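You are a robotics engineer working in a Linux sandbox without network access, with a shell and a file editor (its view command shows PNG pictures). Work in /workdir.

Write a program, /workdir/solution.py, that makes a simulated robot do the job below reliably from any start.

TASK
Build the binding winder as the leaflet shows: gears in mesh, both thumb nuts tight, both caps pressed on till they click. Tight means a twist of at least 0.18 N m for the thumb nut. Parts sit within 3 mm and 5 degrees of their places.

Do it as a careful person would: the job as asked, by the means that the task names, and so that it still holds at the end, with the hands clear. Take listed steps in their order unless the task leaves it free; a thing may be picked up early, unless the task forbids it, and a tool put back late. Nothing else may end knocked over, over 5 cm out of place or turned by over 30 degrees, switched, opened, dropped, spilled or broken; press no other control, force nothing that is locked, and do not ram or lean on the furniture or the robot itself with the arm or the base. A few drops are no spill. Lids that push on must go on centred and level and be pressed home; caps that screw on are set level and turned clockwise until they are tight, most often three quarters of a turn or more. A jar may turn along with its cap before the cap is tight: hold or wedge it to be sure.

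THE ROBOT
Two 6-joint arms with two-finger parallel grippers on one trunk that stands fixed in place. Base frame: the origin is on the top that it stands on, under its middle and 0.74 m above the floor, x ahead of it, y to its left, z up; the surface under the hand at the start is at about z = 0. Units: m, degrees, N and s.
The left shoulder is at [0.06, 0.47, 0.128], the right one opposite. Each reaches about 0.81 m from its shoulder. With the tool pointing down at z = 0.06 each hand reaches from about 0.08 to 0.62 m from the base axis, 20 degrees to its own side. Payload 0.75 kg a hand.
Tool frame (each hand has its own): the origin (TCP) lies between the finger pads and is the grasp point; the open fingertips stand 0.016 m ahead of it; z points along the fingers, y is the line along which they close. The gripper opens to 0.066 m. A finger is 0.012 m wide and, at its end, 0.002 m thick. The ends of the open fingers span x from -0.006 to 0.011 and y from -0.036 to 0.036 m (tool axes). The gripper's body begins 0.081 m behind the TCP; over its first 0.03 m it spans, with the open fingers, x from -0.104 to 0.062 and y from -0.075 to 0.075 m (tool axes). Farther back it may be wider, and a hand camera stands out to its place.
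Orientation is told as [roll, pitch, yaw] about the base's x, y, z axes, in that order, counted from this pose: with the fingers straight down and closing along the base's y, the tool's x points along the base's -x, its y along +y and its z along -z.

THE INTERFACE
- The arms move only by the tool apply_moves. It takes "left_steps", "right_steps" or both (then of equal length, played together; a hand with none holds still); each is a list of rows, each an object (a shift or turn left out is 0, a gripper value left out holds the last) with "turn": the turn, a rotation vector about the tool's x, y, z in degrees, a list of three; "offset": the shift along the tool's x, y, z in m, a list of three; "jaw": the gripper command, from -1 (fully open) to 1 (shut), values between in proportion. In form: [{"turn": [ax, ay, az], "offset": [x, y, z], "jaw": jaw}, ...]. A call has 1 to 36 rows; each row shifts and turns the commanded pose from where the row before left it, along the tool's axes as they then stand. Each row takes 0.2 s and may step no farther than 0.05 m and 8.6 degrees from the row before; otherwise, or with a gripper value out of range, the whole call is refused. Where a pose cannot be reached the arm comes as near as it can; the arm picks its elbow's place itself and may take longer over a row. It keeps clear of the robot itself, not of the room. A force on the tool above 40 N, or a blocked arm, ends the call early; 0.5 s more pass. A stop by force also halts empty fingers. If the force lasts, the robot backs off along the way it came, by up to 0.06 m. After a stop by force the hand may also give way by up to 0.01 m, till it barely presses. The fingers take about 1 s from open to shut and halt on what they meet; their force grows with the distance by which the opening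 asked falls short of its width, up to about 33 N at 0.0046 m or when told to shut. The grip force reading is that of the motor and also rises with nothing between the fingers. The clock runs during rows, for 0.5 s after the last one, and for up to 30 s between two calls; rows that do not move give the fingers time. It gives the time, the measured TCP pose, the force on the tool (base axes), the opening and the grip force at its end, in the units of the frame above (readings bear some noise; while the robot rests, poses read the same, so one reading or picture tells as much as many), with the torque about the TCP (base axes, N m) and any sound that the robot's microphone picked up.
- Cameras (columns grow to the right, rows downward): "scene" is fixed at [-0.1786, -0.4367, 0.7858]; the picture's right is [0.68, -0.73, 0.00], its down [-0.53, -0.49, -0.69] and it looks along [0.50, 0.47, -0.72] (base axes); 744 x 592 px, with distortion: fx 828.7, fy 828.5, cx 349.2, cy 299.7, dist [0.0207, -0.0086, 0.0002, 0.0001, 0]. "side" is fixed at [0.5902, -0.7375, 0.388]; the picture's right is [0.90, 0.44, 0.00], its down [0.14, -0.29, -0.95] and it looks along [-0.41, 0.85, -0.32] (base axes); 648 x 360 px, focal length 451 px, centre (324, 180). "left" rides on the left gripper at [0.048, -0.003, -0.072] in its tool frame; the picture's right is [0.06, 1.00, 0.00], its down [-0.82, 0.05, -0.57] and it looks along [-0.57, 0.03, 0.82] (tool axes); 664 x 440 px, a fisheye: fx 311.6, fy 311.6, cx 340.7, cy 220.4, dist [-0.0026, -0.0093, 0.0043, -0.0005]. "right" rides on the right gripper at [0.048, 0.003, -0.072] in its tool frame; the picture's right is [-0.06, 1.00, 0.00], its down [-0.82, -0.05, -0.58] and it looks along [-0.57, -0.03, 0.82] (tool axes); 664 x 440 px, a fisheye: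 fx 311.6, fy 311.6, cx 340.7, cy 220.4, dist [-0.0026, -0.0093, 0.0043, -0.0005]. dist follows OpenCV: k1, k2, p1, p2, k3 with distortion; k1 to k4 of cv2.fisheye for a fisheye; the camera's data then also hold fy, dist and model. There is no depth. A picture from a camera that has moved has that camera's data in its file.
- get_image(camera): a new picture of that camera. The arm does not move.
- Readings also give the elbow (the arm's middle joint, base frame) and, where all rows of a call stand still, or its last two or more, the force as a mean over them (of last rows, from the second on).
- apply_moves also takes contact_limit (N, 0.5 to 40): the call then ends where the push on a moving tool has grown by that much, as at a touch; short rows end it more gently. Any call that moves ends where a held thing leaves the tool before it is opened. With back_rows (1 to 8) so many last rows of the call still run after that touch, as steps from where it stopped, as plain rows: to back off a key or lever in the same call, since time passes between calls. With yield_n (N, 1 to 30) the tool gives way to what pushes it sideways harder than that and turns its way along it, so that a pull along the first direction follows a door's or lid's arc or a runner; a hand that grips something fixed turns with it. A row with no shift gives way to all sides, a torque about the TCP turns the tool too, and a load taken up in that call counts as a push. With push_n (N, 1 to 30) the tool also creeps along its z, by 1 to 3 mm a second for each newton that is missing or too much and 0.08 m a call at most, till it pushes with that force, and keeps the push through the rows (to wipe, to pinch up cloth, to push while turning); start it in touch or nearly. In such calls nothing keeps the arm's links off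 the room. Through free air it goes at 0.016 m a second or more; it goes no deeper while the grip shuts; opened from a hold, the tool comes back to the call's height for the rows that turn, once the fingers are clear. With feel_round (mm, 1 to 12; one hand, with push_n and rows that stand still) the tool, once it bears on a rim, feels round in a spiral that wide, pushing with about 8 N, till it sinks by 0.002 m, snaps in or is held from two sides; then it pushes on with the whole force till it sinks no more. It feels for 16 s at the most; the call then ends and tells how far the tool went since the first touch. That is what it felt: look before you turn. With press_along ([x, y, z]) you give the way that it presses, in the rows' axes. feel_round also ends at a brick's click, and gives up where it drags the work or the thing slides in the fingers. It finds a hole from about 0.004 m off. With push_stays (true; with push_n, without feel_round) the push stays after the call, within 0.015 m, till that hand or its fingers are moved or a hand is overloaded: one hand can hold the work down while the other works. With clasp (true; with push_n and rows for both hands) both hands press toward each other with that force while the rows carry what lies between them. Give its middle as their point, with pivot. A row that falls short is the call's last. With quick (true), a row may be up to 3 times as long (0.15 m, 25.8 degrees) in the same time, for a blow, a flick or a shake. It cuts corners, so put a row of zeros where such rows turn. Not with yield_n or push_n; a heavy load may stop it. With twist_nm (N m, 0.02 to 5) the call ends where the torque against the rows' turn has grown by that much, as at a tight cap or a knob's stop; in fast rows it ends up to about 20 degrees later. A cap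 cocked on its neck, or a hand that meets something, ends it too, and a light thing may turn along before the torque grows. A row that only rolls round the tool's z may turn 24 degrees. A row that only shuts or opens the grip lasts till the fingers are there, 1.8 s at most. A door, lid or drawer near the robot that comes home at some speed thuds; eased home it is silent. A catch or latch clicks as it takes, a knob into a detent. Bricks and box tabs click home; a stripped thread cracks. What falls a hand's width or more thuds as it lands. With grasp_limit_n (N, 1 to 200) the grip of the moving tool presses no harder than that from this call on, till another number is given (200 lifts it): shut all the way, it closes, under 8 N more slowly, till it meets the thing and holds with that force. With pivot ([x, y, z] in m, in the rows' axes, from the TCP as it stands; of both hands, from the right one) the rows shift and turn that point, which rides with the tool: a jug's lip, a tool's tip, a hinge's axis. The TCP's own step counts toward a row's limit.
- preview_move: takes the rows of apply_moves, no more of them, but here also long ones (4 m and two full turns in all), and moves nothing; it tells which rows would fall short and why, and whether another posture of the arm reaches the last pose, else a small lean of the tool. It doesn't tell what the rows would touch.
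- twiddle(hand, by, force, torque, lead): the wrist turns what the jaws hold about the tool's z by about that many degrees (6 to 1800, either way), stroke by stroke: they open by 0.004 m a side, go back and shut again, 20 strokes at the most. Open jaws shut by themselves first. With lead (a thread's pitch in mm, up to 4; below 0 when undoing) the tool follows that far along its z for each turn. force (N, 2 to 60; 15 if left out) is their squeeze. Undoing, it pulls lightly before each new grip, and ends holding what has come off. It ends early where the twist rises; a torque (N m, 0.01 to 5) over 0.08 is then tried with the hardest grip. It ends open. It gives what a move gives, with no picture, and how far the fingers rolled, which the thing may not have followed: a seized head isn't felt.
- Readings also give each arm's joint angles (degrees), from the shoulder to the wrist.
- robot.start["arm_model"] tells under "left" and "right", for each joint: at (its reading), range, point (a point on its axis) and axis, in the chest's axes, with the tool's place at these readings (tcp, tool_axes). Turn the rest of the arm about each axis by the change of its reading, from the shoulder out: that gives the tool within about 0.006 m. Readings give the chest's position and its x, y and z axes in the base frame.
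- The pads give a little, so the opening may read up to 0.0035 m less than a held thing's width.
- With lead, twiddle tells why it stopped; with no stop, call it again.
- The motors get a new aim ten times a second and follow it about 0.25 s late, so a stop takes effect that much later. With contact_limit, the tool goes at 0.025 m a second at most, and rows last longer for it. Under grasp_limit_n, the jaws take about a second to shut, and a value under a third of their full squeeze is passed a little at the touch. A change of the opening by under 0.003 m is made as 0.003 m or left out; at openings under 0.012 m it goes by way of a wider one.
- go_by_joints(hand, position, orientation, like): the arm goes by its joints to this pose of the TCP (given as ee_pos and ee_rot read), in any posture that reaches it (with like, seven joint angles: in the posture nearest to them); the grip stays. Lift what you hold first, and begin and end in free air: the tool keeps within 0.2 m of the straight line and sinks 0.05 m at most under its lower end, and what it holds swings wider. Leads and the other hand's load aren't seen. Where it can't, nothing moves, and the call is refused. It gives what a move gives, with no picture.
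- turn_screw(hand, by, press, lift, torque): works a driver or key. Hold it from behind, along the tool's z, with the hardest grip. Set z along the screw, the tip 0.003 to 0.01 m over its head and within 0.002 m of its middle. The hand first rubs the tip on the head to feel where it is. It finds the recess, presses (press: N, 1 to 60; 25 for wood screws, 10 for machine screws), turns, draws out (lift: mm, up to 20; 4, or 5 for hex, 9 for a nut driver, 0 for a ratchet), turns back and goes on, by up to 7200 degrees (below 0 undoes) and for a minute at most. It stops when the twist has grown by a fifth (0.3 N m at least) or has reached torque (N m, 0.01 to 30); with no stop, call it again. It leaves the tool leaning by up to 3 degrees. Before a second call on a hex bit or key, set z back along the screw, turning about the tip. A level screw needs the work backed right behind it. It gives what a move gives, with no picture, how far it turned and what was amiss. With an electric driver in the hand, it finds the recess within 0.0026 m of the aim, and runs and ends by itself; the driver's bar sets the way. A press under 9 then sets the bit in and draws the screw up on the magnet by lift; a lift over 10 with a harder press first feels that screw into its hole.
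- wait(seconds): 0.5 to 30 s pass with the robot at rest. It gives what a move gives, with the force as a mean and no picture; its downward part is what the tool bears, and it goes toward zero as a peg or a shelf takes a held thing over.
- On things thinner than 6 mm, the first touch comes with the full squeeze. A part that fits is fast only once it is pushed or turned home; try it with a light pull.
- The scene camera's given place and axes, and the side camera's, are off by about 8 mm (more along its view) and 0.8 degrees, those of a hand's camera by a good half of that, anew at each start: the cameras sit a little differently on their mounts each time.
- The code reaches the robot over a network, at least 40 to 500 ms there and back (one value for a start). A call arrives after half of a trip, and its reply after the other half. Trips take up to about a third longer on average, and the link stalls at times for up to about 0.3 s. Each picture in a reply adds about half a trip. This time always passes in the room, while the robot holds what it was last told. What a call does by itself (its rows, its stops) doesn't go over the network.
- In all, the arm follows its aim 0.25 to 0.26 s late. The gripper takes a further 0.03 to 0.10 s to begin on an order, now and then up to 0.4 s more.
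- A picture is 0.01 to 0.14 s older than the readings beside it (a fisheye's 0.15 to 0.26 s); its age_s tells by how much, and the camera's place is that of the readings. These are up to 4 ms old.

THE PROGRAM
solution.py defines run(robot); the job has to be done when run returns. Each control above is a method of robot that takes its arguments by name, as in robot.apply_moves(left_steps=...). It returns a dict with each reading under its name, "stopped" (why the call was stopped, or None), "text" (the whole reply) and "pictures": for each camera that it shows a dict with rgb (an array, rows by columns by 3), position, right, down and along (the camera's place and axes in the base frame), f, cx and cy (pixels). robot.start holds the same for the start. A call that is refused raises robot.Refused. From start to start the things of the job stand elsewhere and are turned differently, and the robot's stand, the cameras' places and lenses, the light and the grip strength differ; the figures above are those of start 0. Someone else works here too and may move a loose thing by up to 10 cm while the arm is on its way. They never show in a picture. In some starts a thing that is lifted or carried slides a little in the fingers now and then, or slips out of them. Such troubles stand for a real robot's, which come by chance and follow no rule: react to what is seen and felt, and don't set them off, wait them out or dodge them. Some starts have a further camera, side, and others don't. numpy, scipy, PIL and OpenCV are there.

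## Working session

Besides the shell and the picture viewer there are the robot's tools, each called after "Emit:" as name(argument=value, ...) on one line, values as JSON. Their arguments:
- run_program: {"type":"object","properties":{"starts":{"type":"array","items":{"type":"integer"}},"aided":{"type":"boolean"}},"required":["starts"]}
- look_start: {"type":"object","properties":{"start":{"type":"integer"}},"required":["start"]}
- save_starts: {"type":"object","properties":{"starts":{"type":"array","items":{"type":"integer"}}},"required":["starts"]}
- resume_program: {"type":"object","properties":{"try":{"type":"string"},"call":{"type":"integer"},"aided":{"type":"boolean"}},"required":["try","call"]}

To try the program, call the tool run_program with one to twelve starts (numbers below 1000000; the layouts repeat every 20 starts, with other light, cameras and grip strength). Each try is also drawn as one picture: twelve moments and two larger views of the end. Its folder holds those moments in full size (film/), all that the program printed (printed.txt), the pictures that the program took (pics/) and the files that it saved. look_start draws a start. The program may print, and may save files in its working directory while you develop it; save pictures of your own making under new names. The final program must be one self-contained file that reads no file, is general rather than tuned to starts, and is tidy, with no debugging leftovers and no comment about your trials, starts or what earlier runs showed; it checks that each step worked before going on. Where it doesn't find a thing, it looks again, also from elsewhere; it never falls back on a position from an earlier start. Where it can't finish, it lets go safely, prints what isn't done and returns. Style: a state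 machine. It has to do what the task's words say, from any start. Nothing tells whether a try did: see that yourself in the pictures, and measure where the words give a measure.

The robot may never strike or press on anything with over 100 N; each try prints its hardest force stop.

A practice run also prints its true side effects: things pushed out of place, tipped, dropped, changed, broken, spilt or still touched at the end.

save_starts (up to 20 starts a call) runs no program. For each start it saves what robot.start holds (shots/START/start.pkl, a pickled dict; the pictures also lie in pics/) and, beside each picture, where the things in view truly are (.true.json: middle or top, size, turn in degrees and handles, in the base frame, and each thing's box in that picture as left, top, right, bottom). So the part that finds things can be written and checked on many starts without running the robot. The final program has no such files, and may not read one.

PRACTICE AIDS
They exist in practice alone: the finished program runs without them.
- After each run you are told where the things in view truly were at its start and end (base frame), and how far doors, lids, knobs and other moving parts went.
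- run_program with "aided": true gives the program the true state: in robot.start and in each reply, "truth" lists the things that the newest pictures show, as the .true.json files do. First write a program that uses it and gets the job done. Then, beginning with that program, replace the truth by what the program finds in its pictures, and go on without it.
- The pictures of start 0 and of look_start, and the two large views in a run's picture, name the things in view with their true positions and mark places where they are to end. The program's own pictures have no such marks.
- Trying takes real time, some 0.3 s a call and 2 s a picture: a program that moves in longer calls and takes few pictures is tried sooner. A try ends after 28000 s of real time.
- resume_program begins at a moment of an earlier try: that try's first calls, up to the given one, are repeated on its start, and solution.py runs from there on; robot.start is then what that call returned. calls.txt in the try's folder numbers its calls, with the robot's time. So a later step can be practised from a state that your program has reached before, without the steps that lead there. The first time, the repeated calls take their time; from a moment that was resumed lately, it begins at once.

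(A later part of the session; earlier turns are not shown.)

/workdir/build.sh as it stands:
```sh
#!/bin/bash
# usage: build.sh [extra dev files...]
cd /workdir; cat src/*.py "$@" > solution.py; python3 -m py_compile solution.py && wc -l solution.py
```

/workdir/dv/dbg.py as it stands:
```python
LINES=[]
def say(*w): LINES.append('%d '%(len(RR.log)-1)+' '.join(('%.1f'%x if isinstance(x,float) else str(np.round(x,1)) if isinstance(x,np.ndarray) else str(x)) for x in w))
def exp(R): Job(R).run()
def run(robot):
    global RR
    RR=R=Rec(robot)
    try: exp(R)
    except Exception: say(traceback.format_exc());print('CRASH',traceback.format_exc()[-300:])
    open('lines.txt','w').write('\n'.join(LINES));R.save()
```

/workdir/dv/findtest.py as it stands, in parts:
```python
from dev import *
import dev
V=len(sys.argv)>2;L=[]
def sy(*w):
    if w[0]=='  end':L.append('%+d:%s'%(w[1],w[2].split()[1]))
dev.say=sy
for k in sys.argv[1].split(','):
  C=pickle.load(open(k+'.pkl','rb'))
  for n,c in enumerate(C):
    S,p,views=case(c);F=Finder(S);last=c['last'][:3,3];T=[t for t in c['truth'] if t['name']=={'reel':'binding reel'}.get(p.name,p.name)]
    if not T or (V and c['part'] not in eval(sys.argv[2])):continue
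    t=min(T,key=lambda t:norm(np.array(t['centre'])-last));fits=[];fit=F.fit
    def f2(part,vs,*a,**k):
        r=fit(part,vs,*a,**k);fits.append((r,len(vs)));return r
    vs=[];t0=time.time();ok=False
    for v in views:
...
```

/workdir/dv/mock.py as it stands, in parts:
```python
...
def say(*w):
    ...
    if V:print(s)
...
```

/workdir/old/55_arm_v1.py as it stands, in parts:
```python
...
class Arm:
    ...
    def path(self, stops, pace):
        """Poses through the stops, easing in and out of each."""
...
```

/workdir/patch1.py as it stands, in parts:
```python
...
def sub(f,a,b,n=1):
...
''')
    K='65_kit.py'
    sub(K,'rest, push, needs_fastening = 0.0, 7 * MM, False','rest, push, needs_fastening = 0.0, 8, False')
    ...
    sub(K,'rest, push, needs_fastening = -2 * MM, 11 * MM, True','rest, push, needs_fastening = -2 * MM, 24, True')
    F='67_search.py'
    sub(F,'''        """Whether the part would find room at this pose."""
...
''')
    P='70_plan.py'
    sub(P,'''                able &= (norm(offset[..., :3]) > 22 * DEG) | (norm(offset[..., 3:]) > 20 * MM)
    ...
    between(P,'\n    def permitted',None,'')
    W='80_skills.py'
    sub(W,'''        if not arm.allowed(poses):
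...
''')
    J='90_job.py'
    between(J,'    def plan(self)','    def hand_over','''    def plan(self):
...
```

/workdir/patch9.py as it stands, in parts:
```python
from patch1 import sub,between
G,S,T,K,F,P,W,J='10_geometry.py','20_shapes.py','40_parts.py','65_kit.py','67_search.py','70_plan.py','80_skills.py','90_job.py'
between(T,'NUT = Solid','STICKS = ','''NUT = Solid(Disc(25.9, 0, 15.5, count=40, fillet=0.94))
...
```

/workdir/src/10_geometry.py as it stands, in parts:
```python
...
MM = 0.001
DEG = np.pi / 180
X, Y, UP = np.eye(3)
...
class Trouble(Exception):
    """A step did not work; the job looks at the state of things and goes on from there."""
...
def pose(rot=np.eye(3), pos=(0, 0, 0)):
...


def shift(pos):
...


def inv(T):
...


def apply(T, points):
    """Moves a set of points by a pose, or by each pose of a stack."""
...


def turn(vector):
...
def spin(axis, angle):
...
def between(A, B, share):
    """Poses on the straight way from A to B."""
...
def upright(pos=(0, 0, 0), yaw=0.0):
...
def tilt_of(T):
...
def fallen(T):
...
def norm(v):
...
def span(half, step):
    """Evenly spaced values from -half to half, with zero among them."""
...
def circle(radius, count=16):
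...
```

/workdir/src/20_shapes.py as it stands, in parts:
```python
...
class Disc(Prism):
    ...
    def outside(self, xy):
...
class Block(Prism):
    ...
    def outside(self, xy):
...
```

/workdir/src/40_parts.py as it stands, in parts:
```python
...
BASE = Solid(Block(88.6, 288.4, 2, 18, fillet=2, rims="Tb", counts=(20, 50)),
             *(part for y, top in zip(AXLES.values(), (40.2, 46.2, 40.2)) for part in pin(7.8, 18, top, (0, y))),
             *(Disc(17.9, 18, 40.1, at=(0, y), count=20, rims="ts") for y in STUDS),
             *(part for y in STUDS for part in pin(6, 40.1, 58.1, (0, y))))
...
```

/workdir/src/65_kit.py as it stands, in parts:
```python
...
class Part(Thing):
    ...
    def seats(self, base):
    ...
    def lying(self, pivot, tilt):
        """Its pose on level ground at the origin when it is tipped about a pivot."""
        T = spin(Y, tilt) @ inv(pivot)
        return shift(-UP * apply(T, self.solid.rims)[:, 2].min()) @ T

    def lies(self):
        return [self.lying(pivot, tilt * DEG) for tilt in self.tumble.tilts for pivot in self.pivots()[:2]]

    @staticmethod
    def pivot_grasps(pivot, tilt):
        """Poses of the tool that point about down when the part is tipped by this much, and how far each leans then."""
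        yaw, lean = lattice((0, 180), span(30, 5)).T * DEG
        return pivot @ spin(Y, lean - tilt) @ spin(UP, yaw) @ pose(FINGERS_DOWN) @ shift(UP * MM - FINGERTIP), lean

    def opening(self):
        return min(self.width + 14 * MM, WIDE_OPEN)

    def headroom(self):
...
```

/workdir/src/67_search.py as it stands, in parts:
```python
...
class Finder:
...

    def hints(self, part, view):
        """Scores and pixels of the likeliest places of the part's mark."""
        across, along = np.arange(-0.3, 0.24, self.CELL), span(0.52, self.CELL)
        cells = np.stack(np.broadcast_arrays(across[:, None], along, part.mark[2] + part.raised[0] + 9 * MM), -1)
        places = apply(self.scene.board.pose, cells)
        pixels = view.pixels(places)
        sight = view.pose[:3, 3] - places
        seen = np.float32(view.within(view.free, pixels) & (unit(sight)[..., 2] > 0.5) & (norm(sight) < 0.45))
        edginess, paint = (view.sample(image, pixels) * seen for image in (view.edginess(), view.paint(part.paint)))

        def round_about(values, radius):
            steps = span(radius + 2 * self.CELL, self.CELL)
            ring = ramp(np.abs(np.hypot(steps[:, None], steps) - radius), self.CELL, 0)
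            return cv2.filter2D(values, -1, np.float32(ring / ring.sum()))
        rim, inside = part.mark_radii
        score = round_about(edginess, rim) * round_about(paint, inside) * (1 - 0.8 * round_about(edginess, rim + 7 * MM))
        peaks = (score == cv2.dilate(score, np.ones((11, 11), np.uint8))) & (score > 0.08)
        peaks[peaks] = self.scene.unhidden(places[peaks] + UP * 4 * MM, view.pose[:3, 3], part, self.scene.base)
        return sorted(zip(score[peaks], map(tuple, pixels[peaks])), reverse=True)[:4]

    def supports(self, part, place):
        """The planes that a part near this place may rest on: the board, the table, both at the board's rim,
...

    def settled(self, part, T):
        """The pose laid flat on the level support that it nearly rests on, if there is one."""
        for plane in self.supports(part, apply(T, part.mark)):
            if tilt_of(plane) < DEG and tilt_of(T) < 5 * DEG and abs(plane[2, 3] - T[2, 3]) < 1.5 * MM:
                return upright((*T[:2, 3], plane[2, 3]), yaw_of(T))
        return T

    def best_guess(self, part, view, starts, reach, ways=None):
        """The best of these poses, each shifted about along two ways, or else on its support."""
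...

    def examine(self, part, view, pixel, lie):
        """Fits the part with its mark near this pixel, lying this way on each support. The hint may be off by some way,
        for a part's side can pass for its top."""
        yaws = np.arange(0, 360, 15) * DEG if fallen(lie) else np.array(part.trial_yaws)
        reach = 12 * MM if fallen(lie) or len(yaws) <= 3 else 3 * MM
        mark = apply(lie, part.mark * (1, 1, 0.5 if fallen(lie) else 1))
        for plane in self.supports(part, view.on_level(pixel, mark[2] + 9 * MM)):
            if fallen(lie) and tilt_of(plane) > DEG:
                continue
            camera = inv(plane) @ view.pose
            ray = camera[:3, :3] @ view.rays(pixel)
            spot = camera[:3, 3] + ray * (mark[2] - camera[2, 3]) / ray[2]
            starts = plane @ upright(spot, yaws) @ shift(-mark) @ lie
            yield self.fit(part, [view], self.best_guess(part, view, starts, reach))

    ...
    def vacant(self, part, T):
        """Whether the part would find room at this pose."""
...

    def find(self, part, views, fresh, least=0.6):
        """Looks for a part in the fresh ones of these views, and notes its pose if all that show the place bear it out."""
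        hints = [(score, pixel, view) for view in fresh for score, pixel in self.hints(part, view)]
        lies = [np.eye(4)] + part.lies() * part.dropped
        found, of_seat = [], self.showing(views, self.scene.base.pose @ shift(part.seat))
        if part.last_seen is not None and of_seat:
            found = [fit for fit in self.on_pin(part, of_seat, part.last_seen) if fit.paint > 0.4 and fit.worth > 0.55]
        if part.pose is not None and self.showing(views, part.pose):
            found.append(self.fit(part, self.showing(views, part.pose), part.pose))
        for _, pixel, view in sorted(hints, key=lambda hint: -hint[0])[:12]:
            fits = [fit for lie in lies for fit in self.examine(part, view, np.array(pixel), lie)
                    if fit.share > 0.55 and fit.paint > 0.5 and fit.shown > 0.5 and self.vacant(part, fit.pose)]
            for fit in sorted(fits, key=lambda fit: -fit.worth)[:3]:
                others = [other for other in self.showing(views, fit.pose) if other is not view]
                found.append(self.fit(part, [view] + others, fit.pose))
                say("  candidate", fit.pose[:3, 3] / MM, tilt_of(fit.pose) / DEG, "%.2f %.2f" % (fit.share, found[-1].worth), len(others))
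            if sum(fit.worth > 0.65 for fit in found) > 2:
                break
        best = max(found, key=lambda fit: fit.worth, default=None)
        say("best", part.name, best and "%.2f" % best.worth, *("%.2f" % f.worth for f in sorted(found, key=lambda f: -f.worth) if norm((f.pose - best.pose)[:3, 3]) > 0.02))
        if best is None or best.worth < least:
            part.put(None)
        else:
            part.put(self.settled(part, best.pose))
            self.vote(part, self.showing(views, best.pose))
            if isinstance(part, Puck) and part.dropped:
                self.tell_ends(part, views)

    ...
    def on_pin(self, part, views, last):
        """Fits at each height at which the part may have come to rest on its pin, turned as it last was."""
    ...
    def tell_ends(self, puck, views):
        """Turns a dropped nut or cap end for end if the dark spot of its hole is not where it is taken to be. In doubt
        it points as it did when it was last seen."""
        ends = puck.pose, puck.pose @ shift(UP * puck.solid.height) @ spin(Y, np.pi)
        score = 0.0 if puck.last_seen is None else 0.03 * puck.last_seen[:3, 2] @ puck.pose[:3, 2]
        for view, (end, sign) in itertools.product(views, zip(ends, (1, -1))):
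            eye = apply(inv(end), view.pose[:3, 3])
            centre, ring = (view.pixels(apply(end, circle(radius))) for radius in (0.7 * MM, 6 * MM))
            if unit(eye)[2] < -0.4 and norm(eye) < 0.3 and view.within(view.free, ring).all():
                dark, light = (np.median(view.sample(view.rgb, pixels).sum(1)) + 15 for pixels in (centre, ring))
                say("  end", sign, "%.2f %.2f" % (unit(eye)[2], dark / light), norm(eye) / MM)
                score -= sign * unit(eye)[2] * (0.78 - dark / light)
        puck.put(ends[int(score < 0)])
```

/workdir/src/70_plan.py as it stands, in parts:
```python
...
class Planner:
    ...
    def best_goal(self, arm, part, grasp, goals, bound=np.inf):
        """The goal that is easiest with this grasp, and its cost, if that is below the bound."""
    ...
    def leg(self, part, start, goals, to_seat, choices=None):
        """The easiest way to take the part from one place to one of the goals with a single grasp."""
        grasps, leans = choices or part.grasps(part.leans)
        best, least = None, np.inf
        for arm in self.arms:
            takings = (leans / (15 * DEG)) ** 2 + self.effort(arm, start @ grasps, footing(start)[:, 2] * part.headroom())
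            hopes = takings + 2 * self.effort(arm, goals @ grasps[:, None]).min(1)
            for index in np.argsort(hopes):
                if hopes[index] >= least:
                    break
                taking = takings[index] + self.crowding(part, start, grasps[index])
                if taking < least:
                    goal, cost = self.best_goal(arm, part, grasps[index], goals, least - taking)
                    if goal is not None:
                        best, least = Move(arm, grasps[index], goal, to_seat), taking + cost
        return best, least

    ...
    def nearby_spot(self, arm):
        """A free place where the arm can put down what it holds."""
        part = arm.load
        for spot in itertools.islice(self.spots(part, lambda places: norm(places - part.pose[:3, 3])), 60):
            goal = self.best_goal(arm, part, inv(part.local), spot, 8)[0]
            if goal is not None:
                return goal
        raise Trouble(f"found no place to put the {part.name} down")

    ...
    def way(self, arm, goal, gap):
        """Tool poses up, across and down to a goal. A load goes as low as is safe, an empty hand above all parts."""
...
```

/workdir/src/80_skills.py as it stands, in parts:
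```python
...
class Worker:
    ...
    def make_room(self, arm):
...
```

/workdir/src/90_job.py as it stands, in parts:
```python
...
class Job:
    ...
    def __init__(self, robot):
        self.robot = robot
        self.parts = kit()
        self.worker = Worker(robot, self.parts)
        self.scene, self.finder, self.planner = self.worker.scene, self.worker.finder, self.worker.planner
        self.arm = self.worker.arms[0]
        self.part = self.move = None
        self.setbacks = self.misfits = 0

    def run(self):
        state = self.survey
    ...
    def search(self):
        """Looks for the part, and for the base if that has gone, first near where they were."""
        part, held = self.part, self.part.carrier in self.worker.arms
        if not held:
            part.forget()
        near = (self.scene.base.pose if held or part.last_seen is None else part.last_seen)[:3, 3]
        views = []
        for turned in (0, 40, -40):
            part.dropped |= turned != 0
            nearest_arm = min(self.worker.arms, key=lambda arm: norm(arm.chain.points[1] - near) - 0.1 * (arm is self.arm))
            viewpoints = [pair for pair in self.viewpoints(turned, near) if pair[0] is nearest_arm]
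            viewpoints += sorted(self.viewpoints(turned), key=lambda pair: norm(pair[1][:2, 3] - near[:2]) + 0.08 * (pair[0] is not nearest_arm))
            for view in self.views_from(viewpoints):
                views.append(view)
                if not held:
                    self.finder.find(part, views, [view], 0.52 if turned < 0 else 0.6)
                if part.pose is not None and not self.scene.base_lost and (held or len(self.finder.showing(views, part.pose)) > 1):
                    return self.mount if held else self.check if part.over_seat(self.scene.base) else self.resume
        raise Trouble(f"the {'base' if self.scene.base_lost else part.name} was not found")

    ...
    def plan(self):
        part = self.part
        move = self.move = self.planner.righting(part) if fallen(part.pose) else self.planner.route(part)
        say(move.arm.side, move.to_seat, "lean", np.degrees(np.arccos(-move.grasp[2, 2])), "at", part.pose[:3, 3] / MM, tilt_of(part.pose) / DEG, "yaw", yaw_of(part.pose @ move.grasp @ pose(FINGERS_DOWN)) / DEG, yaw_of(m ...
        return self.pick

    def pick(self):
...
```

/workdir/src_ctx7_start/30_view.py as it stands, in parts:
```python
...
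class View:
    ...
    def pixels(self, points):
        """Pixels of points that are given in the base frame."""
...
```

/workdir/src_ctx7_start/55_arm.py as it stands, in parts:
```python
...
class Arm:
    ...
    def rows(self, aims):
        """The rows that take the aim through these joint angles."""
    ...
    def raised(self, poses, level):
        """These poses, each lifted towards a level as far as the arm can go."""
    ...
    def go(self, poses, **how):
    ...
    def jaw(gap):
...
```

```bash
cd /workdir && cat > patch10.py <<'E'
from patch1 import sub,between
G,S,T,K,F,P,W,J='10_geometry.py','20_shapes.py','40_parts.py','65_kit.py','67_search.py','70_plan.py','80_skills.py','90_job.py'
sub(F,'(0.78 - dark / light)','(0.65 - dark / light)')
between(F,'''    def hints(self''','''        places = apply(self.scene.board.pose, cells)''','''    def hints(self, part, view, level):
        """The likeliest places of the part's mark if its foot is about at this level: score, place and view."""
        across, along = np.arange(-0.3, 0.24, self.CELL), span(0.52, self.CELL)
        cells = np.stack(np.broadcast_arrays(across[:, None], along, part.mark[2] + level), -1)
''')
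sub(F,'''        return sorted(zip(score[peaks], map(tuple, pixels[peaks])), reverse=True)[:4]
''','''        return [(score[peaks][index], places[peaks][index], view) for index in np.argsort(-score[peaks])[:4]]
''')
sub(F,'''    def settled(self''','''    def standing(self, part, place):
        """Planes and poses on them in which a part may be found with its mark near this place."""
        return [(plane, np.eye(4)) for plane in self.supports(part, place)]

    def lying(self, part, place):
        return [(plane, lie) for plane in self.supports(part, place) if tilt_of(plane) < DEG for lie in part.lies()]

    def leaning(self, part, place):
        if BASE.prisms[0].outside(apply(inv(self.scene.base.pose), place)[:2]) > part.solid.reach:
            return []
        tips = pose(turn(np.vstack([np.zeros(3), circle(16 * DEG, 6), circle(32 * DEG, 10)])))
        return [(shift(place + UP * rise) @ tip @ shift(-UP * part.mark[2]), np.eye(4))
                for rise in (-6 * MM, 6 * MM) for tip in tips]

    def settled(self''')
between(F,'''    def examine(self''','''    @staticmethod
    def showing''','''    def examine(self, part, view, place, plane, lie):
        """Fits the part on a plane, with its mark about in line with this place. The hint may be off by some way, for
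        a part's side can pass for its top."""
        yaws = np.arange(0, 360, 15) * DEG if fallen(lie) else np.array(part.trial_yaws)
        reach = 12 * MM if fallen(lie) or len(yaws) <= 3 else 3 * MM
        mark = apply(lie, part.mark * (1, 1, 0.5 if fallen(lie) else 1))
        eye, place = apply(inv(plane), np.array([view.pose[:3, 3], place]))
        spot = eye + (place - eye) * (mark[2] - eye[2]) / (place - eye)[2]
        starts = plane @ upright(spot, yaws) @ shift(-mark) @ lie
        return self.fit(part, [view], self.best_guess(part, view, starts, reach))

''')
between(F,'''    def find(self''','''        best = max(found''','''    def candidates(self, part, views, hints, manner):
        """Fits of the part in this manner at the best hints, each to all views that show its place."""
        found = []
        for _, place, view in sorted(hints, key=lambda hint: -hint[0])[:12 if manner == self.standing else 5]:
            fits = [self.examine(part, view, place, plane, lie) for plane, lie in manner(part, place)]
            fits = [fit for fit in fits
                    if fit.share > 0.55 and fit.paint > 0.5 and fit.shown > 0.5 and self.vacant(part, fit.pose)]
            for fit in sorted(fits, key=lambda fit: -fit.worth)[:3]:
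                others = [other for other in self.showing(views, fit.pose) if other is not view]
                found.append(self.fit(part, [view] + others, fit.pose))
                say("  candidate", manner.__name__, fit.pose[:3, 3] / MM, tilt_of(fit.pose) / DEG, "%.2f %.2f" % (fit.share, found[-1].worth), len(others))
            if sum(fit.worth > 0.65 for fit in found) > 2:
                break
        return found

    def find(self, part, views, fresh, least=0.6):
        """Looks for a part in the fresh ones of these views, and notes its pose if all that show the place bear it out.
        A dropped part may have fallen over, or have come to lean on the winder."""
        levels = np.array([9, 34, 59]) * MM if part.dropped else [part.raised[0] + 9 * MM]
        hints = [hint for view in fresh for level in levels for hint in self.hints(part, view, level)]
        found, of_seat = [], self.showing(views, self.scene.base.pose @ shift(part.seat))
        if part.last_seen is not None and of_seat:
            found = [fit for fit in self.on_pin(part, of_seat, part.last_seen) if fit.paint > 0.4 and fit.worth > 0.55]
        if part.pose is not None and self.showing(views, part.pose):
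            found.append(self.fit(part, self.showing(views, part.pose), part.pose))
        found += self.candidates(part, views, hints, self.standing)
        for manner in (self.lying, self.leaning):
            if part.dropped and not any(fit.worth > 0.74 for fit in found):
                found += self.candidates(part, views, hints, manner)
''')
sub(K,'''        T = spin(Y, tilt) @ inv(pivot)
        return shift(-UP * apply(T, self.solid.rims)[:, 2].min()) @ T
''','''        return self.grounded(spin(Y, tilt) @ inv(pivot))

    def grounded(self, T):
        return shift(-UP * apply(T, self.solid.rims)[:, 2].min()) @ T
''')
between(P,'''        """A free place where the arm can put down''','''            if goal is not None:
                return goal''','''        """A free place where the arm can put down what it holds: upright, or else as it is held."""
        part = arm.load
        spots = itertools.islice(self.spots(part, lambda places: norm(places - part.pose[:3, 3])), 60)
        for lie, spot in itertools.product((np.eye(4), part.grounded(pose(part.pose[:3, :3]))), spots):
            goal = self.best_goal(arm, part, inv(part.local), spot @ lie, 8)[0]
''')
sub(J,'''        self.setbacks = self.misfits = 0

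    def run''','''        self.setbacks = self.misfits = self.picks = 0

    def run''')
sub(J,'''        self.setbacks = self.misfits = 0
        self.planner''','''        self.setbacks = self.picks = 0
        self.planner''')
sub(J,'''        part = self.part
        move = self.move =''','''        part = self.part
        self.picks += 1
        if self.picks > 2 * self.PATIENCE:
            return self.finish
        move = self.move =''')
sub(J,'''        raise Trouble(f"the {'base' if''','''        self.setbacks += 2
        raise Trouble(f"the {'base' if''')
E
python3 patch10.py && cp dv/mock.py t.py && python3 t.py "range(2)" && cp dv/findtest.py t.py; time python3 t.py h18_0 "[7,4,8]"; cat dv/surveytest.py
```

```text
The winder is built.
0 r0 l25 l15 l10 r0 l0 l0 r0 r0 l0 clock 750 calls 372 cpu 4
The winder is built.
1 r15 l15 l0 l0 r0 l0 l0 r15 r15 l0 clock 750 calls 372 cpu 4
h18_0 crank 0 views 7 tilt 0 err 3 worth 0.94 49s
h18_0 crank 90 views 3 tilt 90 err 3 worth 0.84 19s
h18_0 crank 0 views 2 tilt 0 err 3 worth 0.84 7s
h18_0 thumb nut 90 views 6 tilt 90 err 4 worth 0.81 9s
h18_0 thumb nut 180 views 3 tilt 180 err 3 worth 0.82 -1:0.20 -1:0.24 2s
h18_0 thumb nut 0 views 2 tilt 0 err 2 worth 0.77 -1:1.01 -1:1.00 2s
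h18_0 crank cap 90 views 4 tilt 90 err 3 worth 0.80 4s
h18_0 crank cap 180 views 3 tilt 180 err 4 worth 0.83 -1:0.31 -1:0.21 3s
from dev import *
for run in sys.argv[1:]:
    def patch(G):
        def stop(s):raise Halt
        G['Job'].choose=stop
    t0=time.time();G,J,views,D=replay(run,60,patch,src='solution.py')
    off=np.array(tr(D,25,'grey project board')[0][0])*MM-J.scene.board.pose[:3,3]
    print(run,'%.0fs'%(time.time()-t0), [None if p.pose is None else round(min(norm(np.array(t[0][:2])*MM-(apply(p.pose,X*.02*(p.name=='crank')+UP*p.solid.height/2)+off)[:2]) for t in tr(D,25,{'reel':'binding reel'}.get(p.name,p.name)))/MM) for p in J.parts])
    print('   ',' | '.join(' '.join(w for w in l.split() if w[:2]=='0.')[:9] for l in G['LINES'] if ' best' in l))
    del G,J,views,D
real	1m35.259s
user	1m33.167s
sys	0m0.335s
```

```bash
cd /workdir && cat > dv/drop.py <<'E'
class Test(Job):
    def __init__(s,robot):
        super().__init__(robot);s.rng=np.random.default_rng(int(abs(robot.start['left_ee_pos'][0])*1e5))
        s.todrop=[p for k,p in enumerate(s.parts) if s.rng.random()<(.45 if k<4 else .7)]
    def mount(s):
        p=s.part
        if p not in s.todrop:return super().mount()
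        s.todrop.remove(p);arm=s.arm=p.carrier;W=s.worker
        seat=s.planner.best_goal(arm,p,inv(p.local),p.seats(s.scene.base))[0]
        W.make_room(arm);path=s.planner.way(arm,shift(UP*(p.gates[0]+18*MM))@seat@inv(p.local),arm.gap)
        k=int(s.rng.uniform(.35,.95)*len(path));rows=arm.rows;at=path[k]@p.local
        def opened(aims):
            r=rows(aims);r[max(len(r)-4,0)]['jaw']=arm.jaw(arm.gap+6*MM);return r
        arm.rows=opened
        try:arm.go(path[:k+2])
        finally:del arm.rows;arm.shut=False
        say('DROP',p.name,at[:3,3]/MM,'seat',seat[:3,3]/MM)
        raise Trouble('test drop')
    def resume(s):
        p=s.part;T=[t for t in s.robot.last_truth if t['name']=={'reel':'binding reel'}.get(p.name,p.name)]
        say('FOUND',p.name,p.pose[:3,3]/MM,tilt_of(p.pose)/DEG,'truth',[(np.round(np.array(t['centre'])*1000).tolist(),t['tilt']) for t in T])
        return super().resume()
    def fasten(s):
        if not isinstance(s.part,Nut):return super().fasten()
        s.part.done=True;return s.choose
def exp(R): Test(R).run()
E
sed -i 's/>1900/>2300/' dv/rec.py; ./build.sh dv/rec.py dv/dbg.py dv/drop.py
```

```text
2364 solution.py
```

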